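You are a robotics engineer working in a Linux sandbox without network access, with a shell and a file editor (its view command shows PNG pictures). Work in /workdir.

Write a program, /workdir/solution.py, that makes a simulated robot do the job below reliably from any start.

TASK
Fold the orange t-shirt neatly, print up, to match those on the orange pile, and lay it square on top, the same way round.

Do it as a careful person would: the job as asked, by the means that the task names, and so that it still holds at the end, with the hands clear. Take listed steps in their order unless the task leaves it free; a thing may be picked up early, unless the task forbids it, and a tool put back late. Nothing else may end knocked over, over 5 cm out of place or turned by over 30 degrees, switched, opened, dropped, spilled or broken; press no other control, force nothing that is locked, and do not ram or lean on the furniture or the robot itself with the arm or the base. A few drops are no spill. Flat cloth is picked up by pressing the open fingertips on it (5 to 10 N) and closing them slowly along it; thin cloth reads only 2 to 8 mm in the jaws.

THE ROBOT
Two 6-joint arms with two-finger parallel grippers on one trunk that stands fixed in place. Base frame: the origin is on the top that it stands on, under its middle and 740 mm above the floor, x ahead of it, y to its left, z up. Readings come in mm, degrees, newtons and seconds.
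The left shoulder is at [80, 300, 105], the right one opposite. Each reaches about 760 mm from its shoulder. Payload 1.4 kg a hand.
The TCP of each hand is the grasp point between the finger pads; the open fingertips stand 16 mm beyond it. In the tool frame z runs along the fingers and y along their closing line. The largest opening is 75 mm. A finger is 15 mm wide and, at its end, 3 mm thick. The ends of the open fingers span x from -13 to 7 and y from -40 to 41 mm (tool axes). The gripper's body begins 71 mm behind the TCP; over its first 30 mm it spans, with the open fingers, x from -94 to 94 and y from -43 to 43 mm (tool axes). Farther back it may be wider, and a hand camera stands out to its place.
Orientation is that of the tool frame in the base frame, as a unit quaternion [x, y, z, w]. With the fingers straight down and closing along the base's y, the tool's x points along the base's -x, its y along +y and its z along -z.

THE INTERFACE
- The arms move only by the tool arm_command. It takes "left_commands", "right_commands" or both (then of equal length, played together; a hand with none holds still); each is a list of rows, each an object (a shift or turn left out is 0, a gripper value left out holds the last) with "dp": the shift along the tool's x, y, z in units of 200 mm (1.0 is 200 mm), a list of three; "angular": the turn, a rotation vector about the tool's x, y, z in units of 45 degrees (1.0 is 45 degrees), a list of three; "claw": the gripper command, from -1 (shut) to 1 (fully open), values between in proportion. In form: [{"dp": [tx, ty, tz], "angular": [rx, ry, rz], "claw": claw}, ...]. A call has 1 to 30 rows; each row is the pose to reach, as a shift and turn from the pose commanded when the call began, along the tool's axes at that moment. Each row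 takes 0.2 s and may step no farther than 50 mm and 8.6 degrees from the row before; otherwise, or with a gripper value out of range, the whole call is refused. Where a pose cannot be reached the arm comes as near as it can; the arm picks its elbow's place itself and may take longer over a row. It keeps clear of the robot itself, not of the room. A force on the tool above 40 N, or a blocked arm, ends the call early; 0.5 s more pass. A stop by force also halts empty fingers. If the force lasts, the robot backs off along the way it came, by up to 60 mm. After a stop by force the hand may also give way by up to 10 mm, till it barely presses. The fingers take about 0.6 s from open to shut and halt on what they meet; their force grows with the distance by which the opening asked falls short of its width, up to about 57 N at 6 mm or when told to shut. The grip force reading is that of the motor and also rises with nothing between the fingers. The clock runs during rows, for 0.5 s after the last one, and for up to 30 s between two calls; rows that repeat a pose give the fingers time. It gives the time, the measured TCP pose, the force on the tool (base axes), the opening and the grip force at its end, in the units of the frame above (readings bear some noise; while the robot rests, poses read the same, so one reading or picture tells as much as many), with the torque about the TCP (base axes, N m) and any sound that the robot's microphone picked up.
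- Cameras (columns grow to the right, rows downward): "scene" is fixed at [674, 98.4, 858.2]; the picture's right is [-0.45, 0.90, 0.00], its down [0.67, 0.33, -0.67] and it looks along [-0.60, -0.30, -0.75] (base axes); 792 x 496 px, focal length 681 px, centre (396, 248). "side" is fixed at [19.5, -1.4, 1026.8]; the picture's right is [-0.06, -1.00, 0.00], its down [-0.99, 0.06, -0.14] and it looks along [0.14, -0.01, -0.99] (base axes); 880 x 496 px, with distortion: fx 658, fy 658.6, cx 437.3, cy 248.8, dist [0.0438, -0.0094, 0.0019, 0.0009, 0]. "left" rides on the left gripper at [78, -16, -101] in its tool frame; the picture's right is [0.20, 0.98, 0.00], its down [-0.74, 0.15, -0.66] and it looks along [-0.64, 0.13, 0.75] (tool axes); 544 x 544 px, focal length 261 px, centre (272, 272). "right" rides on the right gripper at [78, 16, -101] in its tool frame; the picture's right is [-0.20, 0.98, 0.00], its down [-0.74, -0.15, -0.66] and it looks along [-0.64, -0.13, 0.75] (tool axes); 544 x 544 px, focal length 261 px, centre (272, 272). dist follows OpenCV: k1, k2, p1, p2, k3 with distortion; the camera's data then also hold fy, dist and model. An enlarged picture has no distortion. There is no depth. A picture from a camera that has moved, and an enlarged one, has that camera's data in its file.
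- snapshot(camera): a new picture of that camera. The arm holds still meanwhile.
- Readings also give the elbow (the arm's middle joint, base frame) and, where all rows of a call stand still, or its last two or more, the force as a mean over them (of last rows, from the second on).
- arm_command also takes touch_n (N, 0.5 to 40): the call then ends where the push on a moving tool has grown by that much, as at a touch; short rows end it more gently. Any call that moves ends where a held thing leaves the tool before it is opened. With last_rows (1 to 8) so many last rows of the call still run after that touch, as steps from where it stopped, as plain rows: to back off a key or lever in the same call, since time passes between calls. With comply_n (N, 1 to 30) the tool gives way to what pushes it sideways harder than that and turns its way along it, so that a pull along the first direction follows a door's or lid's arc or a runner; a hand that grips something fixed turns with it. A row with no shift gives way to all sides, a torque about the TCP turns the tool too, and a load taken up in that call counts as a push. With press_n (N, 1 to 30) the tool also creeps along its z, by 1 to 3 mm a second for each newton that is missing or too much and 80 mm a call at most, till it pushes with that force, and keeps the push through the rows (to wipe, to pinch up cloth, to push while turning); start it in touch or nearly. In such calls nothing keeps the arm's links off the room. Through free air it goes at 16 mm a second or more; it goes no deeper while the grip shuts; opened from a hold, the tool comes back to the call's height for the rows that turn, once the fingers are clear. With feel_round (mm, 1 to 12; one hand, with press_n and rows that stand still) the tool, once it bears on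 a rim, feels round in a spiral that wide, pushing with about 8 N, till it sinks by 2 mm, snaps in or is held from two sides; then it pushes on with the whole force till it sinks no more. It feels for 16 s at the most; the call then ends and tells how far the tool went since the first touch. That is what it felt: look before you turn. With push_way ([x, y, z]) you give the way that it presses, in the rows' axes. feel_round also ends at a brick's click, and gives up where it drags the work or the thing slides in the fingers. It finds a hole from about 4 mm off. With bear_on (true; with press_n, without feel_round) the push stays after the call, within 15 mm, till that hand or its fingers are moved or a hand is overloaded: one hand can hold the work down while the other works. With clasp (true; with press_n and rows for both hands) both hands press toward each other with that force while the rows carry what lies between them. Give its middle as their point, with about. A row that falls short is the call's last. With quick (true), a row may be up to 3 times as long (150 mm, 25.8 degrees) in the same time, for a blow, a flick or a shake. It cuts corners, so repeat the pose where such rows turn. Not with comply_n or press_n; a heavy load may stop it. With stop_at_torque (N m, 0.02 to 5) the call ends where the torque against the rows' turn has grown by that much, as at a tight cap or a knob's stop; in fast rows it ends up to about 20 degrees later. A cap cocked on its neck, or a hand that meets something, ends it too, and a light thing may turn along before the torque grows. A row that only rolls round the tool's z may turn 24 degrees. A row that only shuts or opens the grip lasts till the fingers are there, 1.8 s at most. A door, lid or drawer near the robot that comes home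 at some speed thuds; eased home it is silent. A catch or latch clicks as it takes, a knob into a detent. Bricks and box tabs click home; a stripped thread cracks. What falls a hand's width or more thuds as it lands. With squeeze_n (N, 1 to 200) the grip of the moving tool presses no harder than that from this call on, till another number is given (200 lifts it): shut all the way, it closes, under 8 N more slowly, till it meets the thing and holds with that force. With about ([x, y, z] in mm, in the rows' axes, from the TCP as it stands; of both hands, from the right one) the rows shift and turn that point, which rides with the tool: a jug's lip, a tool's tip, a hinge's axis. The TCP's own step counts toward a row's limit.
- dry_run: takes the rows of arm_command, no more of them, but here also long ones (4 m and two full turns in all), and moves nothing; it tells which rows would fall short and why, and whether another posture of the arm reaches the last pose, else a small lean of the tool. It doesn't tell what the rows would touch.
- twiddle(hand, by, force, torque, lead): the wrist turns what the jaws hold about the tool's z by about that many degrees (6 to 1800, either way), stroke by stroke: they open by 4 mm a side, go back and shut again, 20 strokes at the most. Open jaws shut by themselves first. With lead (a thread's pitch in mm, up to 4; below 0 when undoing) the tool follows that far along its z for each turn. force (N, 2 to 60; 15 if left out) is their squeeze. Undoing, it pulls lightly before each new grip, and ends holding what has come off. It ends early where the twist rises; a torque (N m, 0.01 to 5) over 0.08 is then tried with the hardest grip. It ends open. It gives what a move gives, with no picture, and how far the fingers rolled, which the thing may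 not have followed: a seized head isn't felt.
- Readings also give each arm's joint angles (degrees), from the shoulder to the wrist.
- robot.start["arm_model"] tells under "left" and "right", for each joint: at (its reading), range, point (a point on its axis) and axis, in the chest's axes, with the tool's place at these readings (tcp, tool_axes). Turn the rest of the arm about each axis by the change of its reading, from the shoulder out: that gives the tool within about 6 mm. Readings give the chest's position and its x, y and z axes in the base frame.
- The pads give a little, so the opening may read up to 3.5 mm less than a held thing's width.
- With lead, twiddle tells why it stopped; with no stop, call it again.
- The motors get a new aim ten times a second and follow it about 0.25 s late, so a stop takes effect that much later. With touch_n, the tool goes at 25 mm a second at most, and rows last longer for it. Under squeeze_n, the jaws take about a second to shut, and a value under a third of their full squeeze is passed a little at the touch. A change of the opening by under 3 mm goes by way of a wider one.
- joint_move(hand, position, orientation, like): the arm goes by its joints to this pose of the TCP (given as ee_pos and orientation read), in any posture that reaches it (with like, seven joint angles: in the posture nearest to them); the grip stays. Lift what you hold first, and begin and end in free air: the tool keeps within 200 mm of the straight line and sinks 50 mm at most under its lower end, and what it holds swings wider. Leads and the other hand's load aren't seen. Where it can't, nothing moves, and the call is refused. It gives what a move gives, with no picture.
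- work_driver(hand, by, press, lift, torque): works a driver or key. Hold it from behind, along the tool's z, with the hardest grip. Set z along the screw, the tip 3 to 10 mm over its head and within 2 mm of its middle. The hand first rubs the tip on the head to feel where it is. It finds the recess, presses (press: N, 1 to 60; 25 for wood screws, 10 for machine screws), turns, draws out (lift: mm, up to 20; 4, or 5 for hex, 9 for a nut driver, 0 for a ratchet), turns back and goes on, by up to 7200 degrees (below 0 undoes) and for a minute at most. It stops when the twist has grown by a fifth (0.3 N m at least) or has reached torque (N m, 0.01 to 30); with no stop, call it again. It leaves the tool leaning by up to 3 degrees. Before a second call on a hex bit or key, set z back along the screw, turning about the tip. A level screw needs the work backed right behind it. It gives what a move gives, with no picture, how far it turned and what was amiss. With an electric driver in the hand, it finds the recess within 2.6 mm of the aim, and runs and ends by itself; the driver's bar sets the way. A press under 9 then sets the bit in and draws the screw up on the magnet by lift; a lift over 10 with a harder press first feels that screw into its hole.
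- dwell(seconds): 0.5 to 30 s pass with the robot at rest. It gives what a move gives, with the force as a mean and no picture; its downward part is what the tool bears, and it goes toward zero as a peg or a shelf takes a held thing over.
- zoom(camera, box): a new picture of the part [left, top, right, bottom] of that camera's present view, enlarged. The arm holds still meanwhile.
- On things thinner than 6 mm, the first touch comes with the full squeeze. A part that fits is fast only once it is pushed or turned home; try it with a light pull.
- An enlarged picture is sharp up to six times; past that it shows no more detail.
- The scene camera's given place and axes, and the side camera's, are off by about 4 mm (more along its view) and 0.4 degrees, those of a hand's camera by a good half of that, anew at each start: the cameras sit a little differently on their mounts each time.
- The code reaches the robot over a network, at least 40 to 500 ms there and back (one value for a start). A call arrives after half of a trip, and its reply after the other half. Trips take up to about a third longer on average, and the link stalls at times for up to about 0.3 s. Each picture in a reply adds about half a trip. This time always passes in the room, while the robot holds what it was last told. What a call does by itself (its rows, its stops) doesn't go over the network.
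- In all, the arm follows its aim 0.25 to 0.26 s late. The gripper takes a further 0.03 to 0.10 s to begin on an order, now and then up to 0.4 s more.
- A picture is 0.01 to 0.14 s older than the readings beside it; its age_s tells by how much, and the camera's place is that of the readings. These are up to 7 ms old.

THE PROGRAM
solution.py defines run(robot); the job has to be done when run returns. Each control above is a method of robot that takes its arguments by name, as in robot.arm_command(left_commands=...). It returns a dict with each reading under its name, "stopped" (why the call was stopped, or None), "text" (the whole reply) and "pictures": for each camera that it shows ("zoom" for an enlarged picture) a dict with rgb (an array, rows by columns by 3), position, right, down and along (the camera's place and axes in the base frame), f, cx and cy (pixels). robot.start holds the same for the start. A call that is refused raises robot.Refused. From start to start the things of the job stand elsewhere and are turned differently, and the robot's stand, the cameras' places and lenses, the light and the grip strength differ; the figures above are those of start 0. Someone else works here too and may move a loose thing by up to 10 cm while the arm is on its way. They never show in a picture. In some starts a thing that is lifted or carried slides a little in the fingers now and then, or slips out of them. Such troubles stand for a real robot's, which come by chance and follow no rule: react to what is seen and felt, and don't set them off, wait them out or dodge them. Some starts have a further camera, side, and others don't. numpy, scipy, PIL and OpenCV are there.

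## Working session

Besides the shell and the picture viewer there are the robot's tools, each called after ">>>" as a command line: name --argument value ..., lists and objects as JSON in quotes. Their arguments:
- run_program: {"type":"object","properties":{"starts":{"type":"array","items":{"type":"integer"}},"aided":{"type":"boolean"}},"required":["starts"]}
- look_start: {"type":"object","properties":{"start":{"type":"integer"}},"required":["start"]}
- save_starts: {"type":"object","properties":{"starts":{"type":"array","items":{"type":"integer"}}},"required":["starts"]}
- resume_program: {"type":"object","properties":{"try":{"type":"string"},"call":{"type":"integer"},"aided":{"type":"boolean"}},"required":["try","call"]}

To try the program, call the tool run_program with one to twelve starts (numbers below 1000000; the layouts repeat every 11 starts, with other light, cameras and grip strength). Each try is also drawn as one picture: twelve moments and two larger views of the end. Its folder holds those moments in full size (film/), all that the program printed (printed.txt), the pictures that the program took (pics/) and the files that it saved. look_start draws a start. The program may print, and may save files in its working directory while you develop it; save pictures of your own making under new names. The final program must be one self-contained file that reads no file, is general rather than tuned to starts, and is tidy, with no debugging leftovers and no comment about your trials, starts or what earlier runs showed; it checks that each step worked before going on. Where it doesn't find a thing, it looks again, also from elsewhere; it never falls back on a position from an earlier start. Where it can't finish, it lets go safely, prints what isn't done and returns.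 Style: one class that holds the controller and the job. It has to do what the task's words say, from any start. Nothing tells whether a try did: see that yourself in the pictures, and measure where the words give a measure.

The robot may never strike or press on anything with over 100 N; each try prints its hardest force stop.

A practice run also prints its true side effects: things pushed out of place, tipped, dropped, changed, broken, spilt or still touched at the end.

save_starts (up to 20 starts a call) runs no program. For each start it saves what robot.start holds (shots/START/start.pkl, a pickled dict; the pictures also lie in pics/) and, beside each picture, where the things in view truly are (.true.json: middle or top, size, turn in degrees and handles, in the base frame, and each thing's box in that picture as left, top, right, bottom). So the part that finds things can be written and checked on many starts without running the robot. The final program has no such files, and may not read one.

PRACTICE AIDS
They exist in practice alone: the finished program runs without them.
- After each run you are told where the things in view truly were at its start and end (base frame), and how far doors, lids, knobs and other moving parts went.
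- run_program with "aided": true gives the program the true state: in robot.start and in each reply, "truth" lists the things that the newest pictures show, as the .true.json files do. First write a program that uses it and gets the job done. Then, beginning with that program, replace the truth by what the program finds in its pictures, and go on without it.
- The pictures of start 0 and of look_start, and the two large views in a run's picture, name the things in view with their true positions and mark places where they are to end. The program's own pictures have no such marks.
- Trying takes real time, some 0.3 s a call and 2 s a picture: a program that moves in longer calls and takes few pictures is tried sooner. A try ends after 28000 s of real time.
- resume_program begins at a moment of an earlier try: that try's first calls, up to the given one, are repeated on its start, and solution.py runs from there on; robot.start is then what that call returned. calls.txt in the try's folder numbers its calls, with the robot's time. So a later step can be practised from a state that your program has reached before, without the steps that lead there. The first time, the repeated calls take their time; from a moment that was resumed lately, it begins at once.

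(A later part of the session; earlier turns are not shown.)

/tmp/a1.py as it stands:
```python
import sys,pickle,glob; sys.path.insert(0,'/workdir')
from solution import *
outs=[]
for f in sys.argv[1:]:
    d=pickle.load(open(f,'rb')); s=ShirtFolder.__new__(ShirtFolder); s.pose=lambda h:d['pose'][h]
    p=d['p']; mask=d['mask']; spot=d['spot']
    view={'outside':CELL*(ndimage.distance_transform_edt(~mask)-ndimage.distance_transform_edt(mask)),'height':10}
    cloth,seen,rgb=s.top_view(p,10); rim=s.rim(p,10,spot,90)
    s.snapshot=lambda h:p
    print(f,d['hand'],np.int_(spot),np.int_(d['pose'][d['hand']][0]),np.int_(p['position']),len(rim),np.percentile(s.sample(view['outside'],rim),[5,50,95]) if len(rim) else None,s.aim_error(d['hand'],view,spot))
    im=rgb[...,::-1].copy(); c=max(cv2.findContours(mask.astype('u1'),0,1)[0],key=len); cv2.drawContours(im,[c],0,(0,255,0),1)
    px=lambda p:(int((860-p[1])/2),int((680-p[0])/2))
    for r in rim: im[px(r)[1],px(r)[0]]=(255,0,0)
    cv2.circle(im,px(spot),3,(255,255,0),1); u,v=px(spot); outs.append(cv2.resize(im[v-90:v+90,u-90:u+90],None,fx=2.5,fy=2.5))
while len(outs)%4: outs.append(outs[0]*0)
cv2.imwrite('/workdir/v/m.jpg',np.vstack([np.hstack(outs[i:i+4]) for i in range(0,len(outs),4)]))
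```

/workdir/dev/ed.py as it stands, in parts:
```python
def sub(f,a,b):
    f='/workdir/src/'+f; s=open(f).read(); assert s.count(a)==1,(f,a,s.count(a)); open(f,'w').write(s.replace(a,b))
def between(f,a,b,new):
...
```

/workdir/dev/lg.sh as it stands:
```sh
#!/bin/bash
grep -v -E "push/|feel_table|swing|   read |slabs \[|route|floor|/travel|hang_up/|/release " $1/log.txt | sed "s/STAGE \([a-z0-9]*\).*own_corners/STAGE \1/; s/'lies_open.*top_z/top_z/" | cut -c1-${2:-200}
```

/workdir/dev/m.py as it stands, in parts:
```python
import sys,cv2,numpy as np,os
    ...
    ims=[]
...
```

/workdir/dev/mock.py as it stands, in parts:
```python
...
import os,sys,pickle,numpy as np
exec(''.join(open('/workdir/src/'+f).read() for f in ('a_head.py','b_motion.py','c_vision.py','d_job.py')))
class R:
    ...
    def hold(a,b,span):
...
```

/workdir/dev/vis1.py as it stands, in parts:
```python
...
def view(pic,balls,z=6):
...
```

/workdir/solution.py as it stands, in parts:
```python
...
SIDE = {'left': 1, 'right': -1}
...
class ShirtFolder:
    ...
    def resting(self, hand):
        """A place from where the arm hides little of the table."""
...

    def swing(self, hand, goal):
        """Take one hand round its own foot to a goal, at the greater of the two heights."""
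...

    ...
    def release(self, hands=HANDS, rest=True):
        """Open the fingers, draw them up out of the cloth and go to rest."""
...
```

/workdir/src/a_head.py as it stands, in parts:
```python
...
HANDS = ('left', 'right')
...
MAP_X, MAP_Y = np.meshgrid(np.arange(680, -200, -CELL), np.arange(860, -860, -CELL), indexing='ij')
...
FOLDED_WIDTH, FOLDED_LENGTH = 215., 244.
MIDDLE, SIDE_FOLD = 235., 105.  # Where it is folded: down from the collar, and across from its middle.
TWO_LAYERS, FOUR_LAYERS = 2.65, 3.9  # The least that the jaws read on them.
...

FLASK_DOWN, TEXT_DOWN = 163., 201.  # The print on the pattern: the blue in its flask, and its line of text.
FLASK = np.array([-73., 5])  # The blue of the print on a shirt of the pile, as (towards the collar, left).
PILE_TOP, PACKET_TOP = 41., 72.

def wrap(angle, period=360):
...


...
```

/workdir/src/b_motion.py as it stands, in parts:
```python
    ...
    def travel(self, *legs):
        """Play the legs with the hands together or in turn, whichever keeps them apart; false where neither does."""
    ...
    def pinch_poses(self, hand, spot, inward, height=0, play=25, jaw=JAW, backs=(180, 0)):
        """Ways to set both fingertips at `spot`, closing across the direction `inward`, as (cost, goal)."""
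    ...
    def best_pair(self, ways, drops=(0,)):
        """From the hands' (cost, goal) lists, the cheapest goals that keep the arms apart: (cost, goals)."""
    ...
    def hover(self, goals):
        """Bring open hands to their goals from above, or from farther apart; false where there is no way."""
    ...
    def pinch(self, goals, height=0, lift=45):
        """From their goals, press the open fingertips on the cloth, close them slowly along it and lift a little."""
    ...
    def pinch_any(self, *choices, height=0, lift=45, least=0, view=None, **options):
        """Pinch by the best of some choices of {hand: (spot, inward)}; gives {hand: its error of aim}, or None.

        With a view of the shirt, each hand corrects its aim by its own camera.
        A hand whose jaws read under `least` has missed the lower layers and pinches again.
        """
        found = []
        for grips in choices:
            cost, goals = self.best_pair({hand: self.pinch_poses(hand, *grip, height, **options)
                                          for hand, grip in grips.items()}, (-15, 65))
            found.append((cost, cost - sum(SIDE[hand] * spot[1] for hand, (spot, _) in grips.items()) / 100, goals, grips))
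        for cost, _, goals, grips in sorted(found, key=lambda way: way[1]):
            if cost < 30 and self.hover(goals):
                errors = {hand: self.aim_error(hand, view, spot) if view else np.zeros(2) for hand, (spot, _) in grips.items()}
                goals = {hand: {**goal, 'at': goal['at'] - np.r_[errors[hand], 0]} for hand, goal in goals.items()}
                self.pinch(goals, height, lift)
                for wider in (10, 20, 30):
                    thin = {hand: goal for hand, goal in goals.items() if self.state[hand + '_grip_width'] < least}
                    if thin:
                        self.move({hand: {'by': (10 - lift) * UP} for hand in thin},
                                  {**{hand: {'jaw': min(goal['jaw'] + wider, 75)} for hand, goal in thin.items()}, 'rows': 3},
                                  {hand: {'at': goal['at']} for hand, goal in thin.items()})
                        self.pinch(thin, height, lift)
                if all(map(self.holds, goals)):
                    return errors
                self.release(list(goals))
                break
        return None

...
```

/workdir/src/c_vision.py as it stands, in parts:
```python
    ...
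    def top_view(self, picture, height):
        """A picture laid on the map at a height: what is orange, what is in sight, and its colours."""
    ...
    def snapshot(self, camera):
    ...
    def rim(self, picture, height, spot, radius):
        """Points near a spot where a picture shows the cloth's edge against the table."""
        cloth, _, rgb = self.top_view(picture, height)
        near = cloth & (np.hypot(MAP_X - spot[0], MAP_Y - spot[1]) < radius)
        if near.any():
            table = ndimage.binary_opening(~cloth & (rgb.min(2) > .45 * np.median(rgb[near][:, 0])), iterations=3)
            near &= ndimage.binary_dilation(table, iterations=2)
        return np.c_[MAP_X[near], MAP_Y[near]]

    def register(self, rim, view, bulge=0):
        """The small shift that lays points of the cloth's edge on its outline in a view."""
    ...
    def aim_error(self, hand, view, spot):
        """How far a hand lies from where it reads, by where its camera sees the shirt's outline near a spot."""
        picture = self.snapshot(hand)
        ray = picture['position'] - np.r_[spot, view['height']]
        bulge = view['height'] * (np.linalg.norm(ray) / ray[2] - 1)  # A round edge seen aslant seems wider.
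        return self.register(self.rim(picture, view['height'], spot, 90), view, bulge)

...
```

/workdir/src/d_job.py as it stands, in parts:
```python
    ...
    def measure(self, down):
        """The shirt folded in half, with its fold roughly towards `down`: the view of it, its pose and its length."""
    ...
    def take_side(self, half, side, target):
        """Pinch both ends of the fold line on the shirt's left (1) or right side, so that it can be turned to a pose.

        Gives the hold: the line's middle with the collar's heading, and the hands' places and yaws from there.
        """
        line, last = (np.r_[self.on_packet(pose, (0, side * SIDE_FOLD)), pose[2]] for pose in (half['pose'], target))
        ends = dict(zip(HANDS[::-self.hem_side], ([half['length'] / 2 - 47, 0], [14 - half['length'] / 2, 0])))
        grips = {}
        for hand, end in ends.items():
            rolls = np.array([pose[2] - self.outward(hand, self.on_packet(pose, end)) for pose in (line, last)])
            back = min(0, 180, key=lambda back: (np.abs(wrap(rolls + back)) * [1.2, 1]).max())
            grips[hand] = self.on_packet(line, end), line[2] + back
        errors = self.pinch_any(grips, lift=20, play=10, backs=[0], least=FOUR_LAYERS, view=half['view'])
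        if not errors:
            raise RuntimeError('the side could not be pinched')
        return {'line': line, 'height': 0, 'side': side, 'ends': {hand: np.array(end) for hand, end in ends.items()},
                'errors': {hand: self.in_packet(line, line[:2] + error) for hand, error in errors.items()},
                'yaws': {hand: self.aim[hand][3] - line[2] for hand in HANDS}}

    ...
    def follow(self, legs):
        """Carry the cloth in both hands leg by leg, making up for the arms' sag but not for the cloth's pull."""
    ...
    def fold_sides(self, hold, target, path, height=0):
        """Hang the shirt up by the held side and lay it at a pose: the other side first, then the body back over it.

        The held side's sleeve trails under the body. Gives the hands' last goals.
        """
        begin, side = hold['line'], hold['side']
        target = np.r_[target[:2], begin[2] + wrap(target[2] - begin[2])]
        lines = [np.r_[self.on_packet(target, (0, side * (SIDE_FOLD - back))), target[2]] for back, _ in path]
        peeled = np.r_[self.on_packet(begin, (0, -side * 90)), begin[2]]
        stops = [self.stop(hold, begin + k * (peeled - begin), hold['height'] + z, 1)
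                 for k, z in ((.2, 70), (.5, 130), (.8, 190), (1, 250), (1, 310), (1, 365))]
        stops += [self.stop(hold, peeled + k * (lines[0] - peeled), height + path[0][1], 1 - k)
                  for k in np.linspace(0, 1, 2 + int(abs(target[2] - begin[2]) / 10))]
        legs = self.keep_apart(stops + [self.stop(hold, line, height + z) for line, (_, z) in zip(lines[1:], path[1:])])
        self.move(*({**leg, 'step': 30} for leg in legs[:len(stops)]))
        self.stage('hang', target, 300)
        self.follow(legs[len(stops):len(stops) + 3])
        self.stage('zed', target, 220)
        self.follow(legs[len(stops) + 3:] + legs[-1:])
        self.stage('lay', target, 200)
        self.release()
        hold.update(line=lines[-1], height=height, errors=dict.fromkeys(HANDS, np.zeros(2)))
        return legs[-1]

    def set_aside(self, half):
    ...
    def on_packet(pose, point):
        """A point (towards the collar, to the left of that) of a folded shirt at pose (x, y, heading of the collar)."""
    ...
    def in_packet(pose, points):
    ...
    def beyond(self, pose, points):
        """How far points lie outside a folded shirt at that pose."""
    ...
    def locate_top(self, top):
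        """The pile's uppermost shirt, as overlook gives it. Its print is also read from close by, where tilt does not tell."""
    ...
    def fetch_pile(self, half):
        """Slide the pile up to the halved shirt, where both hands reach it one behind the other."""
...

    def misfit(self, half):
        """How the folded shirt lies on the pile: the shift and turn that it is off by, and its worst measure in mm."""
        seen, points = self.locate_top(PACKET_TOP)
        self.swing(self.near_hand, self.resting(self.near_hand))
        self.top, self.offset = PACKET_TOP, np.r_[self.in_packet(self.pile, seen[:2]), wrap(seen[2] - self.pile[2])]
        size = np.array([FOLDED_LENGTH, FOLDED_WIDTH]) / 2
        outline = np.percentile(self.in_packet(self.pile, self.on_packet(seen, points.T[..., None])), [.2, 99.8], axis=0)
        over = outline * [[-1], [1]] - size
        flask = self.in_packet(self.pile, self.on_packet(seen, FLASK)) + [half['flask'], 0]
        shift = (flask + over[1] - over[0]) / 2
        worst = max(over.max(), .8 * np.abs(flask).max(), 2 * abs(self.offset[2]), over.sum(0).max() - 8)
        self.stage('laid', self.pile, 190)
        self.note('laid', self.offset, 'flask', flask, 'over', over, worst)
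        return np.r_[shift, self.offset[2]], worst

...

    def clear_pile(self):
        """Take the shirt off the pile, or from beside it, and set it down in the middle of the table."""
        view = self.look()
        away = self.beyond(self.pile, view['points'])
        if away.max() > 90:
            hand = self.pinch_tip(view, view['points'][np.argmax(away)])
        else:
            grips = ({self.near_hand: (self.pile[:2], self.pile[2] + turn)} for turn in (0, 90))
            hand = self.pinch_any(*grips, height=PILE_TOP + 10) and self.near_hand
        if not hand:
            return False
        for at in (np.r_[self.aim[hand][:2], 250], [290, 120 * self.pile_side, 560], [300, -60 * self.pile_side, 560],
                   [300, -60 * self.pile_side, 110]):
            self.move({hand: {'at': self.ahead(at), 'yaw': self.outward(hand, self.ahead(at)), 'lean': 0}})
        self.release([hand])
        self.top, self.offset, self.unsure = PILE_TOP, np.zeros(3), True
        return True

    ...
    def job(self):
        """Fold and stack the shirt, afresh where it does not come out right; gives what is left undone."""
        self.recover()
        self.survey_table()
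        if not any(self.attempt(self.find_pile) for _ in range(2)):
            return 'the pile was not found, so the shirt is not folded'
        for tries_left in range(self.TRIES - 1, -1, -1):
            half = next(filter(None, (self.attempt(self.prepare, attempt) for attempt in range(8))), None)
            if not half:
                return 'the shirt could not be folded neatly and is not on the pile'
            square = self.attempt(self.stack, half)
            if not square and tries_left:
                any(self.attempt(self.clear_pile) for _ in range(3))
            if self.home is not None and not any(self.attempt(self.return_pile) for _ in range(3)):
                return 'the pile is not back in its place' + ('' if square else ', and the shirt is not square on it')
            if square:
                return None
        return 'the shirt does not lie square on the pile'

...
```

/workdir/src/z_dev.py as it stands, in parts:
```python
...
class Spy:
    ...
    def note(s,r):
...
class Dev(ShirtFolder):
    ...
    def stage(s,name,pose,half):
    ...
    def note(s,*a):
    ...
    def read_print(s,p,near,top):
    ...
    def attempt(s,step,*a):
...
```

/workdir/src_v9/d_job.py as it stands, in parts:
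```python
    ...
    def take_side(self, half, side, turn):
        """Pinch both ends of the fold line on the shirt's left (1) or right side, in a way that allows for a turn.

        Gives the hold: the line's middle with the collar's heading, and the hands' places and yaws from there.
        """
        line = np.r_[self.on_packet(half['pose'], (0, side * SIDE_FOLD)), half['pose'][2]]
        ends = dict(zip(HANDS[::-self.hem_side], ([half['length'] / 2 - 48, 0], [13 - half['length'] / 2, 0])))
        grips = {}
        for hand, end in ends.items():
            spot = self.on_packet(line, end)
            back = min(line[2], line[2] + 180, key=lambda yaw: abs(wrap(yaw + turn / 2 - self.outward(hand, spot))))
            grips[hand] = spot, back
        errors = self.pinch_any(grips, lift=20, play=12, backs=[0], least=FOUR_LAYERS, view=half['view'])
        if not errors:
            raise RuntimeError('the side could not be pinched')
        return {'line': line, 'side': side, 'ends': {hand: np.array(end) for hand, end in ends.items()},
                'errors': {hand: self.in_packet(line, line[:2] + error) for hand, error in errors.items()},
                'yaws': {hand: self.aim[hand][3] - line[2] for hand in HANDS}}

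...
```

View /workdir/v/m.jpg

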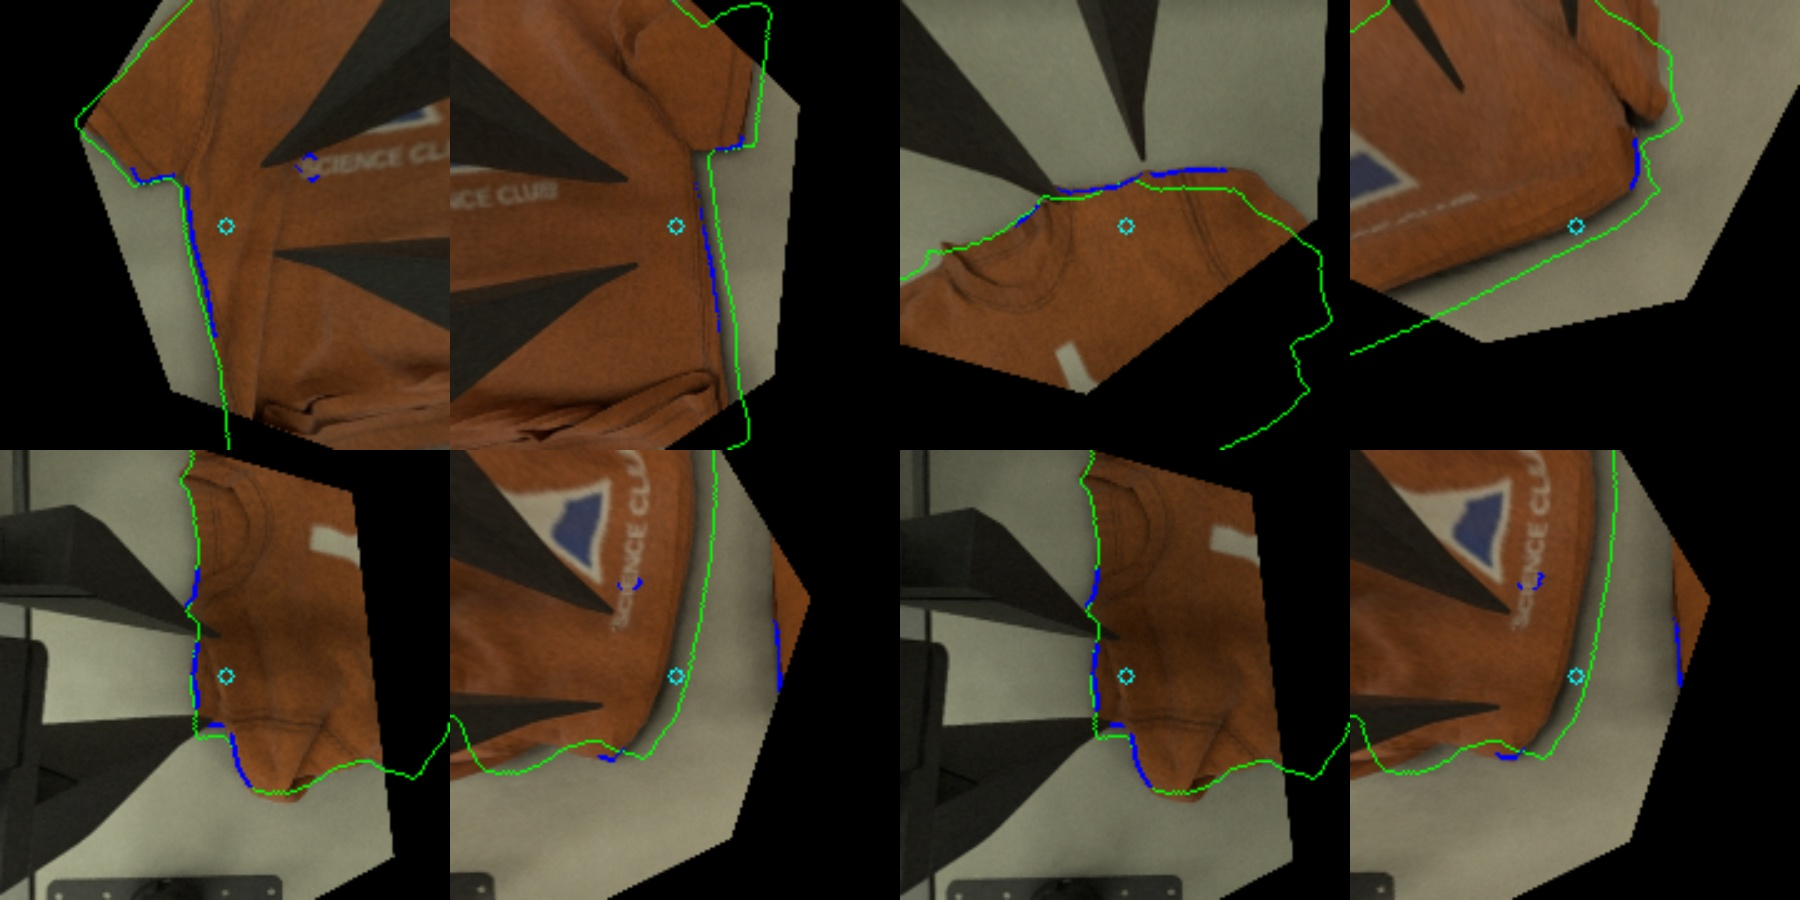

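```bash
cd /workdir; cp -r src src_v10; cat > /tmp/e.py <<'EOF'
exec(open('dev/ed.py').read())
sub('c_vision.py',"""            near &= ndimage.binary_dilation(table, iterations=2)
""","""            table = ndimage.binary_dilation(table, iterations=8, mask=~cloth)  # Across the edge's shadow.
            near &= ndimage.binary_dilation(table, iterations=2)
""")
sub('a_head.py',"MIDDLE, SIDE_FOLD = 235., 105.  # Where it is folded: down from the collar, and across from its middle.",
"""MIDDLE, SIDE_FOLD = 235., 100.  # Where it is folded: down from the collar, and across from its middle.
GATHERED = 20.  # The cloth that a pinch takes up from each side.""")
between('a_head.py',"ASIDE = ","FLASK_DOWN,","""ASIDE = [(150, 385), (165, 350), (205, 305), (215, 262), (150, 200), (85, 135), (30, 72), (0, 24)]
STACKING = [(25, 385), (28, 345), (110, 300), (177, 252), (205, 200), (135, 152), (62, 108), (14, 52), (0, 24)]

""")
sub('d_job.py',"side * (SIDE_FOLD - back)","side * (SIDE_FOLD - GATHERED - back)")
sub('d_job.py',"([half['length'] / 2 - 47, 0], [14 - half['length'] / 2, 0])","([half['length'] / 2 - 41, 0], [18 - half['length'] / 2, 0])")
sub('d_job.py',"""        self.follow(legs[len(stops):len(stops) + 3])
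        self.stage('zed', target, 220)
        self.follow(legs[len(stops) + 3:] + legs[-1:])
        self.stage('lay', target, 200)
        self.release()
        hold.update(line=lines[-1], height=height, errors=dict.fromkeys(HANDS, np.zeros(2)))
        return legs[-1]
""","""        self.follow(legs[len(stops):len(stops) + 4])
        self.stage('zed', target, 220)
        self.follow(legs[len(stops) + 4:] + legs[-1:])
        self.stage('lay', target, 200)
        self.release()
""")
sub('d_job.py',"The held side's sleeve trails under the body. Gives the hands' last goals.","The held side's sleeve trails under the body.")
sub('d_job.py',"'line': line, 'height': 0, 'side'","'line': line, 'side'")
sub('d_job.py',"hold['height'] + z, 1)","z, 1)")
between('d_job.py',"    def misfit(self","    def clear_pile(",'''    def misfit(self, half, target, before):
        """The worst measure, in mm, of how the folded shirt lies on the pile, which looked as `before` without it."""
        cloth = self.top_view(self.snapshot(self.cameras[0]), EDGE_HEIGHT)[0]
        added = ndimage.binary_opening(cloth & ~ndimage.binary_dilation(before, iterations=2)) & (np.abs(MAP_Y) < 380)
        overhang = self.beyond(target, np.c_[MAP_X[added], MAP_Y[added]]).max(initial=0)
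        seen, _ = self.locate_top(PACKET_TOP)
        self.swing(self.near_hand, self.resting(self.near_hand))
        self.top, self.offset = PACKET_TOP, np.r_[self.in_packet(self.pile, seen[:2]), wrap(seen[2] - self.pile[2])]
        shift = self.in_packet(self.pile, self.on_packet(seen, FLASK)) + [half['flask'], 0]
        self.stage('laid', self.pile, 190)
        self.note('laid', self.offset, 'shift', shift, 'overhang', overhang)
        return max(overhang, .8 * np.abs(shift).max(), 2 * abs(self.offset[2]))

    def stack(self, half):
        """Fold the halved shirt's sides under as it is laid on the pile; gives its misfit."""
        self.fetch_pile(half)
        half, target = self.measure(half['pose'][2] + 180), self.pile
        picture = self.snapshot(self.cameras[0])
        flask, collar, _ = self.read_print(picture, self.on_packet(target, FLASK), PILE_TOP)
        if collar is not None and np.linalg.norm(flask - self.on_packet(target, FLASK)) < 35:
            target = np.r_[self.on_packet(np.r_[flask, target[2]], -FLASK), target[2]]
        self.note('target', target, collar)
        before = self.top_view(picture, EDGE_HEIGHT)[0]
        self.fold_sides(self.take_side(half, -self.hem_side, target), target, STACKING, PILE_TOP)
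        return self.misfit(half, target, before)

''')
sub('a_head.py',"PILE_TOP, PACKET_TOP = 41., 72.","PILE_TOP, EDGE_HEIGHT, PACKET_TOP = 41., 52., 68.  # Heights of the pile, and of the rim and top of a shirt on it.")
sub('d_job.py',"""            square = self.attempt(self.stack, half)
""","""            misfit = self.attempt(self.stack, half)
            square = misfit is not None and misfit < 18
""")
sub('z_dev.py',"    RELAY=2\n","")
EOF
python3 /tmp/e.py && cat src/{a_head,b_motion,c_vision,d_job,z_dev}.py > solution.py && python3 /tmp/a1.py runs/029_start18/a*.pkl runs/031_start18/a*.pkl; cat dev/mockx.py
```

```text
runs/029_start18/a031.pkl left [243 157] [239 166  75] [217 252 160] 227 [-110.4046875   -8.          -4.       ] [-5.05013943  5.40273233]
runs/029_start18/a032.pkl right [ 278 -112] [ 272 -123   76] [ 272 -212  160] 195 [-18.         -14.          -2.82842708] [ -1.35236257 -14.64224969]
runs/029_start18/a051.pkl left [401 -11] [397 -13  83] [320 -66 169] 182 [-6.  4. 16.] [-7.60566864 19.60737878]
runs/029_start18/a052.pkl right [240 -90] [229 -96  74] [ 112 -137  101] 176 [-29.52964592 -21.07045269  -7.21110249] [-21.87184466 -18.83577363]
runs/029_start18/a134.pkl left [269 248] [262 255  77] [281 214 195] 183 [-12.  -4.   2.] [-5.17242313  0.80021393]
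runs/029_start18/a135.pkl right [252  72] [247  58  77] [224 -40 144] 274 [-64.04370728 -20.39607811  70.38179207] [ -2.66597049 -22.92905391]
runs/031_start18/a019.pkl left [269 248] [261 256  76] [280 217 195] 184 [-12.  -4.   2.] [-5.18126581  0.68522302]
runs/031_start18/a020.pkl right [252  72] [245  58  79] [222 -40 145] 274 [-67.21730499 -20.49366951  69.42621613] [ -2.75813892 -22.916102  ]
"""kinematic check of the whole job"""
exec(open('/workdir/dev/mock.py').read().split("def front(")[0])
np.set_printoptions(precision=1,suppress=True,legacy='1.25')
C=ShirtFolder
fmt=lambda g:[(h,np.int_(v['at']).tolist(),int(v['yaw']),np.int_(v['lean']).tolist()) for h,v in g.items()]
ka=C.keep_apart
def keep_apart(s,stops):
    o=ka(s,stops); B={h:solve_arm(h,np.array([g[h]['at'] for g in o]),tool_axes(np.array([g[h]['yaw'] for g in o]),np.array([g[h]['lean'] for g in o])))[1] for h in HANDS}
    print('   ka',len(o),'gap',int(np.diag(arm_gaps(B['left'],B['right'])).min()),'lean',[int(max(np.linalg.norm(g[h]['lean']) for g in o)) for h in HANDS],fmt(o[-1])); return o
C.keep_apart=keep_apart
pi=C.pinch
def pinch(s,g,*a): print('   pinch',fmt(g),'gap',int(arm_gaps(*(solve_arm(h,*(p[None] for p in s.sent[h]))[1] for h in HANDS))[0,0])); return pi(s,g,*a)
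C.pinch=pinch
def whole(edge,wall,pile,down,verbose,tilt=0,back=True,front=True):
    r,F=make(edge,wall,verbose); F.limit=edge-(12 if wall>1e4 else 56)
    T=dict(pile=np.array(pile,float),err=np.array([4,-8,2.]),top=None)
    F.snapshot=lambda c:dict(position=np.array([0,0,1e5])); F.top_view=lambda p,h:(MAP_Y*pile[1]>0,); ft=F.feel_table; F.feel_table=lambda h,g:(ft(h,g),5)[1]
    def rp(p,near,top):
        P=T['pile'] if T['top'] is None else np.r_[F.on_packet(T['pile'],T['top']),T['pile'][2]+T['top'][2]]
        return F.on_packet(P,FLASK),P[2],F.on_packet(P,np.array(list(product((-122,0,122),(-107,107)))).T[...,None])
    F.read_print=rp; pu=F.push
    def push(b,e):
        w=unit((e-b['at'])[:2]); d=np.linalg.norm(e-b['at'])-35; print('   push',int(heading(w)),int(d),'skew',int(wrap(heading(w)-F.pile[2],90)),'lean',int(round(np.linalg.norm(b['lean'])*np.sign(b['lean']@w))),'yaw',int(b['yaw']),'from',F.pile); pu(b,e); T['pile'][:2]+=d*w
    F.push=push
    F.look=lambda *a:poly(F.on_table(T['lie'],T['shape'])); F.read_lie=lambda v,d:T['lie'].copy()
    F.find_pile()
    if 'H' in os.environ: F.HX,F.HY,F.HT=map(float,os.environ['H'].split())
    far=min(edge-5,wall-80,500)
    if down==0 and front:
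        r.span=340; assert F.pinch_any({'left':([F.limit-10,150],-135),'right':([F.limit-10,-150],135)}); F.lay_across(); F.lay_across(away=True); F.release()
    T['lie']=np.array([far if down else 170,20,down+tilt]); T['shape']=full; r.span=300
    ld=F.lay_down
    def lay_down(span,path,turn=0):
        ld(span,path,turn); d=down+turn+tilt/2; T['lie']=np.r_[path[-1][:2]-224*towards(d),d]; T['shape']=clip(-999,999,244)
    F.lay_down=lay_down; fs=F.fold_sides
    def fold_sides(hold,target,path,height=0):
        o=fs(hold,target,path,height); T['lie']=np.r_[F.on_packet(target,(122,0)),target[2]+180]; T['shape']=clip(*sorted((105*hold['side'],-170*hold['side'])),244)*[-1,1]*[-1,1]
        if height: P=target+T['err']; T['top']=np.r_[F.in_packet(T['pile'],P[:2]),P[2]-T['pile'][2]]
        return o
    F.fold_sides=fold_sides
    half=F.halve(down); print('  half',half['pose'],half['length'],half['flask'])
    half=F.set_aside(half); print('  aside',half['pose'],half['view']['points'].min(0),half['view']['points'].max(0))
    if back:
        F.RELAY=float(os.environ.get('RELAY',20))
        print('  stack',F.stack(half),F.pile); print('  back',F.return_pile(),T['pile'],int(r.t))
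if __name__=='__main__':
    import traceback
    for i in map(int,os.environ.get('ONLY','0 1 2 3 4 5 6 7 8 9 10').split()):
        for down in map(int,os.environ.get('DOWN','180').split()):
            print('==',i,PILES[i],down)
            try: whole(*PILES[i],down,bool(os.environ.get('V')),float(os.environ.get('TILT',0)),not os.environ.get('FRONT'))
            except (RuntimeError,AssertionError) as e: print('ERR',traceback.format_exc()[-500:])
```

View /workdir/v/m.jpg

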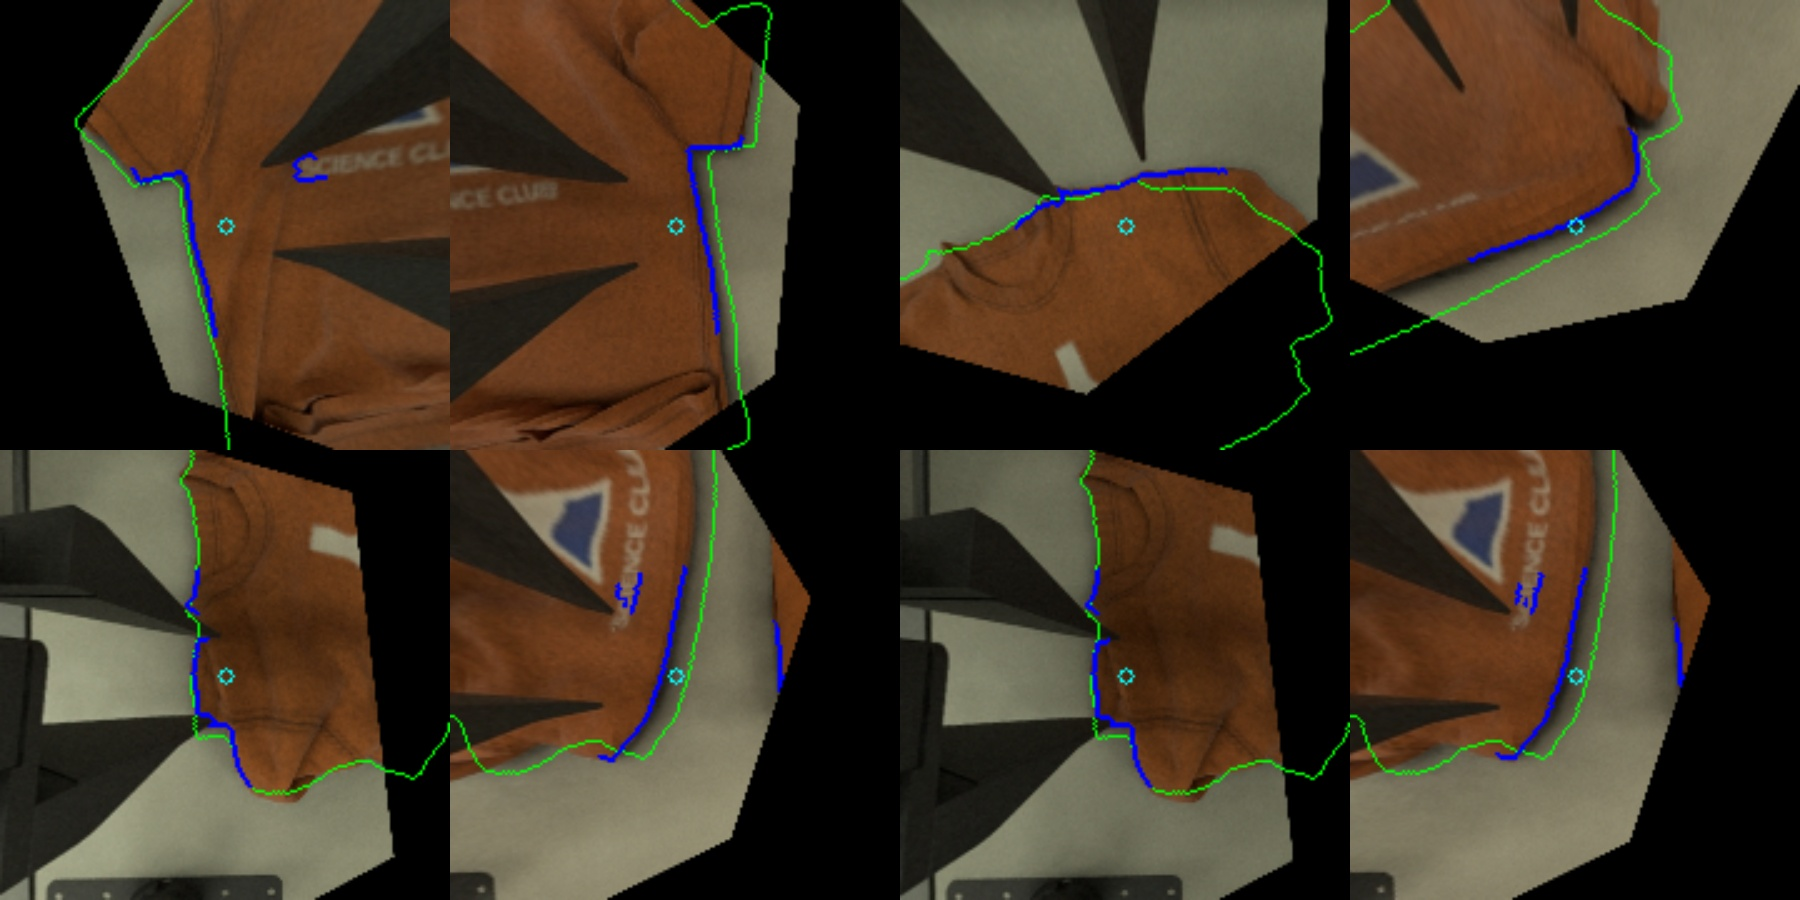

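```bash
cd /workdir; cat > /tmp/e.py <<'EOF'
exec(open('dev/ed.py').read())
between('b_motion.py',"        found = []\n        for grips in choices:","                self.pinch(goals, height, lift)",'''        def best_goals(grips):
            return self.best_pair({hand: self.pinch_poses(hand, *grip, height, **options) for hand, grip in grips.items()},
                                  (-15, 65))

        found = [(*best_goals(grips), grips) for grips in choices]
        found.sort(key=lambda way: way[0] - sum(SIDE[hand] * spot[1] for hand, (spot, _) in way[2].items()) / 100)
        for cost, goals, grips in found:
            if cost < 30 and self.hover(goals):
                errors = dict.fromkeys(goals, np.zeros(2))
                if view:
                    seen = {hand: self.aim_error(hand, view, spot) for hand, (spot, _) in grips.items()}
                    cost, better = best_goals({hand: (spot - seen[hand], inward) for hand, (spot, inward) in grips.items()})
                    if cost < 30 and self.travel(better):
                        goals, errors = better, seen
''')
sub('c_vision.py',"        return self.register(self.rim(picture, view['height'], spot, 90), view, bulge)",
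"""        shift = self.register(self.rim(picture, view['height'], spot, 90), view, bulge)
        return .8 * shift  # The fingertips lie nearer to the wrist than the table does.""")
s=open('dev/mockx.py').read()
s=s.replace("F.top_view=lambda p,h:(MAP_Y*pile[1]>0,);","F.top_view=lambda p,h:(MAP_Y*pile[1]>0,);F.aim_error=lambda h,v,sp:-.8*F.aim[h][4:6];")
open('dev/mockx.py','w').write(s)
EOF
python3 /tmp/e.py && cat src/{a_head,b_motion,c_vision,d_job,z_dev}.py > solution.py && time ONLY="7" python3 dev/mockx.py | cut -c1-200; cat dev/mock.py | head -60
```

```text
== 7 (600, 600, (240, -520, -1)) 180
   pinch [('left', [265, 150, 70], -89, [0, -15]), ('right', [265, -108, 70], 90, [0, 10])] gap 78
  hang_up 10 gap 18@3 low 63 bad [0, 0] ([385, 129, 330], 35) ([385, -129, 329], 35) ('motor', [327, 64, 348], 'motor', [319, -22, 350])
  half [291.2  51.4 385.2] 238.9846783789604 38.34480362221704
   pinch [('left', [409, -4, 70], 37, [7, 6]), ('right', [261, -71, 70], 17, [38, 11])] gap 32
   ka 21 gap 66 lean [56, 57] [('left', [415, 246, 34], 94, [20, -14]), ('right', [418, 47, 34], 82, [8, 31])]
  aside [340. 158. 450.] [170.  38.] [444. 282.]
   push 82 222 skew -7 lean 5 yaw -91 from [ 240. -520.   -1.]
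   push 74 187 skew -14 lean 5 yaw -91 from [ 271.  -299.7   -1. ]
   pinch [('left', [240, 227, 70], 85, [-1, -24]), ('right', [239, 65, 70], 89, [0, 25])] gap 58
   ka 25 gap 65 lean [76, 70] [('left', [405, -32, 74], -5, [-2, -36]), ('right', [209, -40, 75], -1, [24, 22])]
  stack 23.992814259026115 [ 319.5 -118.5   -1. ]
   push -98 224 skew -7 lean 5 yaw 89 from [ 319.5 -118.5   -1. ]
   push -105 185 skew -14 lean 5 yaw 89 from [ 288.2 -341.1   -1. ]
  back True [ 240.3 -520.1   -1. ] 234
"""kinematic stand-in: checks reach and arm-to-arm gaps of every planned move"""
import os,sys,pickle,numpy as np
exec(''.join(open('/workdir/src/'+f).read() for f in ('a_head.py','b_motion.py','c_vision.py','d_job.py')))
class R:
    Refused=KeyError
    def __init__(s,st): s.start=st; s.p={h:(np.array(st[h+'_ee_pos']),Rotation.from_quat(st[h+'_orientation']).as_matrix()) for h in HANDS}; s.t=0; s.span=500; s.verbose=True
    def dry_run(s,**k):
        n=len(next(iter(k.values()))); B={}
        for h in HANDS:
            p,A=s.p[h]; rows=k.get(h+'_commands',[dict(dp=[0,0,0],angular=[0,0,0])]*n)
            B[h]=solve_arm(h,np.array([p+A@np.array(r['dp'])*200 for r in rows]),np.array([A@Rotation.from_rotvec(np.radians(np.array(r['angular'])*45)).as_matrix() for r in rows]))[1]
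        gap=min((cdist(l[:,:3],r[:,:3])-l[:,3:]-r[:,3]).min() for l,r in zip(B['left'],B['right']))
        if gap<15: print('   dry short',int(gap))
        return dict(text='ok' if gap>=15 else 'short')
    def joint_move(s,hand,position,orientation,like):
        print('   JOINT MOVE'); s.p[hand]=(np.array(position,float),Rotation.from_quat(orientation).as_matrix()); return s.out
    def arm_command(s,quick=False,**k):
        P={h:[s.p[h]] for h in HANDS}; n=len(next(iter(k.values())))
        for h in HANDS:
            p,A=s.p[h]
            for i in range(n):
                r=k[h+'_commands'][i] if h+'_commands' in k else dict(dp=[0,0,0],angular=[0,0,0])
                q=(p+A@np.array(r['dp'])*200,A@Rotation.from_rotvec(np.radians(np.array(r['angular'])*45)).as_matrix())
                d=np.linalg.norm(q[0]-P[h][-1][0]); a=np.degrees(Rotation.from_matrix(q[1]@P[h][-1][1].T).magnitude())
                assert d<=50*(3 if quick else 1) and a<=8.6*(3 if quick else 1),(d,a)
                P[h].append(q)
            s.p[h]=P[h][-1]
        B={h:solve_arm(h,np.array([a for a,b in P[h]]),np.array([b for a,b in P[h]])) for h in HANDS}
        gap=[(cdist(l[:,:3],r[:,:3])-l[:,3:]-r[:,3]).min() for l,r in zip(B['left'][1],B['right'][1])]
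        kk=np.argmin(gap); l,r=B['left'][1][kk],B['right'][1][kk]; D=cdist(l[:,:3],r[:,:3])-l[:,3:]-r[:,3]; ij=np.unravel_index(D.argmin(),D.shape); NM=['up']*5+['fore']*6+['wr0','motor','wr','wr2']+['rail']*2+['body']*2+['cam0','cam']+['fin']*2
        pair=(NM[ij[0]],np.int_(l[ij[0],:3]).tolist(),NM[ij[1]],np.int_(r[ij[1],:3]).tolist()) if min(gap)<25 else ''
        low=min((B[h][1][:,:-2,2]-B[h][1][:,:-2,3]).min() for h in HANDS)
        s.t+=n*.2+.8; fr=sys._getframe(2).f_code.co_name
        tilt={h:int(np.degrees(np.arccos(np.clip(-s.p[h][1][2,2],-1,1)))) for h in HANDS}
        if s.verbose or min(gap)<25 or low<-15 or not all(B[h][0].all() for h in HANDS): print(' ',fr,n,'gap %.0f@%d low %.0f'%(min(gap),np.argmin(gap),low),'bad',[int((~B[h][0]).sum()) for h in HANDS],*[(np.int_(s.p[h][0]).tolist(),tilt[h]) for h in HANDS],pair)
        out=dict(stopped=None,text='')
        for h in HANDS: out.update({h+'_ee_pos':s.p[h][0],h+'_orientation':Rotation.from_matrix(s.p[h][1]).as_quat(),h+'_grip_width':6.6})
        d=out['left_ee_pos'][1]-out['right_ee_pos'][1]
        if fr=='hang_up' and d>s.span: out['left_ee_pos']=out['left_ee_pos']-[0,(d-s.span)/2,0]; out['right_ee_pos']=out['right_ee_pos']+[0,(d-s.span)/2,0]
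        s.out=out; return out
def poly(P):
    m=np.zeros(MAP_X.shape,'u1'); cv2.fillPoly(m,[np.int32(np.c_[(860-P[:,1])/2,(680-P[:,0])/2].round())],1); mask=m>0
    b=max(cv2.findContours(m,cv2.RETR_EXTERNAL,cv2.CHAIN_APPROX_NONE)[0],key=len)[:,0]; b=np.c_[MAP_X[b[:,1],0],MAP_Y[0,b[:,0]]]
    return dict(height=5,mask=mask,seen=np.ones_like(mask),outline=resample(ndimage.gaussian_filter1d(b,1.2,axis=0,mode='wrap'),4),points=np.c_[MAP_X[mask],MAP_Y[mask]],print=np.zeros(3),outside=CELL*(ndimage.distance_transform_edt(~mask)-ndimage.distance_transform_edt(mask)))
full=np.vstack([PATTERN[::-1]*[-1,1],PATTERN]); clip=lambda lo,hi,b=999:np.c_[np.clip(full[:,0],lo,hi),np.minimum(full[:,1],b)]
PILES=[(450,np.inf,(205,520,180)),(550,550,(106,-549,30)),(600,600,(123,-561,3)),(600,600,(192,-582,-13)),(497,np.inf,(271,509,182)),(600,600,(187,-554,31)),(600,600,(207,-536,16)),(600,600,(240,-520,-1)),(600,600,(176,-505,17)),(600,600,(111,-567,-20)),(600,600,(180,-536,30))]
def make(edge,wall,verbose,side=-1):
    r=R(pickle.load(open('/workdir/shots/0/start.pkl','rb'))); r.verbose=verbose; F=ShirtFolder(r); F.edge=edge; F.wall=wall; F.limit=min(edge-12,wall-56); F.hem_side=side; 
    F.aim_error=lambda *a:np.zeros(2); F.rim=lambda *a:np.zeros((0,2)); F.snapshot=lambda c:0; F.move({h:F.resting(h) for h in HANDS}); return r,F
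def front(edge,wall,verbose,along):
    r,F=make(edge,wall,verbose,int(os.environ.get('SIDE',1))); F.pile_side=1 if wall>1e4 else -1; F.look=lambda *a:poly(F.on_table(np.array([340,250,-90.]),clip(-105,105))); side=F.hem_side
    def hold(a,b,span):
        r.span=span; assert F.pinch_any({'left':a,'right':b}); print('lay',F.lay_across())
    hold(([310,290],-90),([300,-150],90),520); F.release(rest=False); hold(([F.limit-10,150],-135),([F.limit-10,-150],135),340)
    lie=np.array([545,0,180.-9*side]); lie[:2]=np.array([115,0])-HEM[1]*towards(lie[2])*.97
    v=poly(F.on_table(lie,full)); lie=F.fit_pattern(v,180-9*side,True); print(lie); r.span=414
    assert F.turn_sideways(v,lie[0])
    near=np.clip(F.limit-330,155,185)
    lie=np.array([near+100,-(240+near/2-42)*side,side*93.]); v=poly(F.on_table(lie,clip(-107,999))); print(lie,F.fit_pattern(v,90*side,False))
    F.turn_over(v,lie); lie[2]=side*90; v=poly(F.on_table(lie,clip(-102,999))); F.fold_far_side(v,lie,np.array([102,94]))
real	0m5.480s
user	0m5.393s
sys	0m0.291s
```

```bash
cd /workdir; (DOWN="180 0" python3 dev/mockx.py > /tmp/mock_all.txt 2>&1 &)
```

```text
(no output)
```

>>> resume_program --try "029_start18" --call 177 --aided true

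```text
start 18: the program ran to its end; ended at 398 s after 56 calls; force stops 0; side effects: club pile was pushed out of place; picture: runs/032_start18/film.png
truly, at the start (base frame, mm): orange t-shirt middle [207.0, -116.0, 30.0], its own corners (two of the hem, then the upper outer ends) [[134.0, -82.0, 2.0], [191.0, -142.0, 4.0], [180.0, -198.0, 1.0], [169.0, -19.0, 1.0]], the middle of its top edge [301.0, -158.0, 9.0], 18% lying open; folded orange t-shirt middle [248.0, -518.0, 10.0], turned -93.0 degrees; folded orange t-shirt middle [240.0, -520.0, 31.0], turned -91.0 degrees
truly, at the end (base frame, mm): orange t-shirt middle [322.0, -133.0, 53.0], its own corners (two of the hem, then the upper outer ends) [[457.0, -58.0, 43.0], [407.0, -184.0, 43.0], [338.0, -136.0, 42.0], [329.0, -148.0, 47.0]], the middle of its top edge [446.0, -130.0, 46.0], 29% lying open; folded orange t-shirt middle [341.0, -130.0, 31.0], turned -89.0 degrees; folded orange t-shirt middle [328.0, -126.0, 10.0], turned -89.0 degrees
22.30871072855564
The shirt lies folded on its pile.
```

```bash
cd /workdir; bash dev/lg.sh runs/032_start18 220 | tail -n +9; cd runs/032_start18; python3 ../../dev/m.py 3 620 z*_hang_side.jpg z*_zed_side.jpg z*_lay_side.jpg z*_hang_scene.jpg z*_zed_scene.jpg z*_lay_scene.jpg z*_laid_side.jpg z*_laid_scene.jpg $(ls h*.jpg | tail -n 2 | head -n 1)
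```

```text
   NOTE measured [378.0, 277.9, 264.3] 264.2 -6.6 231.1 2.3 -120.4 195.1 tops [999, 999, 108, 24, -5, -8, -8, 0, 5, 5, 5, 3, 11, 11, 11, 15, 47]
   STAGE half': [[222.0, 274.0, 2.0], [442.0, 235.0, 5.0], [390.0, 174.0, 1.0], [203.0, 167.0, 1.0]], 'lies_open': 0.35, 'neck': [381.0, 271.0, 6.0]}
   NOTE target [337.4, -129.0, 0.0] 1.7
   aim left [-3.1, 0.6]
   aim right [-3.8, -17.2]
#24 pinch/pinch 16 t=345/61 l[279, 256, 33] F[0, 0, -2] w7.0 r[264, 87, 32] F[-1, -3, -3] w3.1 
   PINCH None ('left', [278, 259], 84, [-2, -24]) ('right', [260, 87], 84, [1, 19])
#25 pinch_any/pinch_any 5 t=352/86 r[266, 90, 58] F[1, 1, -2] w55.2 
#26 pinch/pinch 16 t=356/108 r[266, 87, 32] F[-1, -2, -1] w6.2 
   PINCH None ('right', [260, 87], 84, [1, 19])
#27 stack/fold_sides 30 t=365/150 l[401, 35, 427] F[-2, 1, -3] w4.2 r[250, -51, 428] F[0, 0, -7] w5.0 
#28 stack/fold_sides 5 t=366/160 l[411, -57, 411] F[-7, 2, -8] w4.2 r[237, -82, 430] F[2, 2, 4] w5.0 
   STAGE hang': [[449.0, -52.0, 372.0], [425.0, -53.0, 164.0], [337.0, -86.0, 90.0], [329.0, -45.0, 280.0]], 'lies_open': 0.1, 'neck': [450.0, -81.0, 347.0]}
#31 fold_sides/follow 2 t=368/171 l[408, -67, 405] F[-4, 2, -4] w4.2 r[235, -81, 396] F[2, 2, 5] w5.0 
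#32 fold_sides/follow 4 t=370/178 l[405, -145, 346] F[0, 0, 2] w4.2 r[235, -170, 348] F[2, 1, 3] w5.0 
#33 fold_sides/follow 4 t=372/187 l[403, -214, 289] F[-7, 8, -4] w4.2 r[227, -234, 298] F[2, 0, 3] w5.0 
#34 fold_sides/follow 3 t=373/193 l[409, -241, 241] F[-9, 8, -4] w4.2 r[231, -255, 255] F[1, 0, 1] w5.0 
   STAGE zed': [[447.0, -235.0, 192.0], [407.0, -184.0, 43.0], [336.0, -138.0, 49.0], [326.0, -215.0, 106.0]], 'lies_open': 0.14, 'neck': [443.0, -270.0, 167.0]}
#37 fold_sides/follow 4 t=375/207 l[413, -186, 194] F[6, -7, 2] w4.2 r[230, -190, 203] F[3, -2, 3] w5.0 
#38 fold_sides/follow 4 t=377/217 l[416, -103, 150] F[6, -5, 1] w3.9 r[229, -117, 161] F[2, -1, 1] w4.8 
#39 fold_sides/follow 3 t=378/225 l[418, -53, 110] F[2, -2, 1] w3.9 r[229, -70, 104] F[3, 0, 2] w5.0 
#40 fold_sides/follow 2 t=380/234 l[415, -42, 77] F[-9, 3, -1] w3.9 r[230, -52, 79] F[1, -1, 4] w5.0 
#41 fold_sides/follow 1 t=380/243 l[415, -41, 79] F[-8, 3, -1] w3.9 r[230, -50, 78] F[0, -1, 4] w5.0 
   STAGE lay': [[456.0, -57.0, 43.0], [407.0, -184.0, 43.0], [337.0, -136.0, 42.0], [329.0, -147.0, 47.0]], 'lies_open': 0.29, 'neck': [446.0, -127.0, 50.0]}
   STAGE laid': [[457.0, -58.0, 43.0], [407.0, -184.0, 43.0], [338.0, -136.0, 42.0], [329.0, -148.0, 47.0]], 'lies_open': 0.29, 'neck': [446.0, -130.0, 46.0]}
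   NOTE laid [8.5, -0.6, -11.2] shift [-11.4, 18.5] overhang 17.4
```

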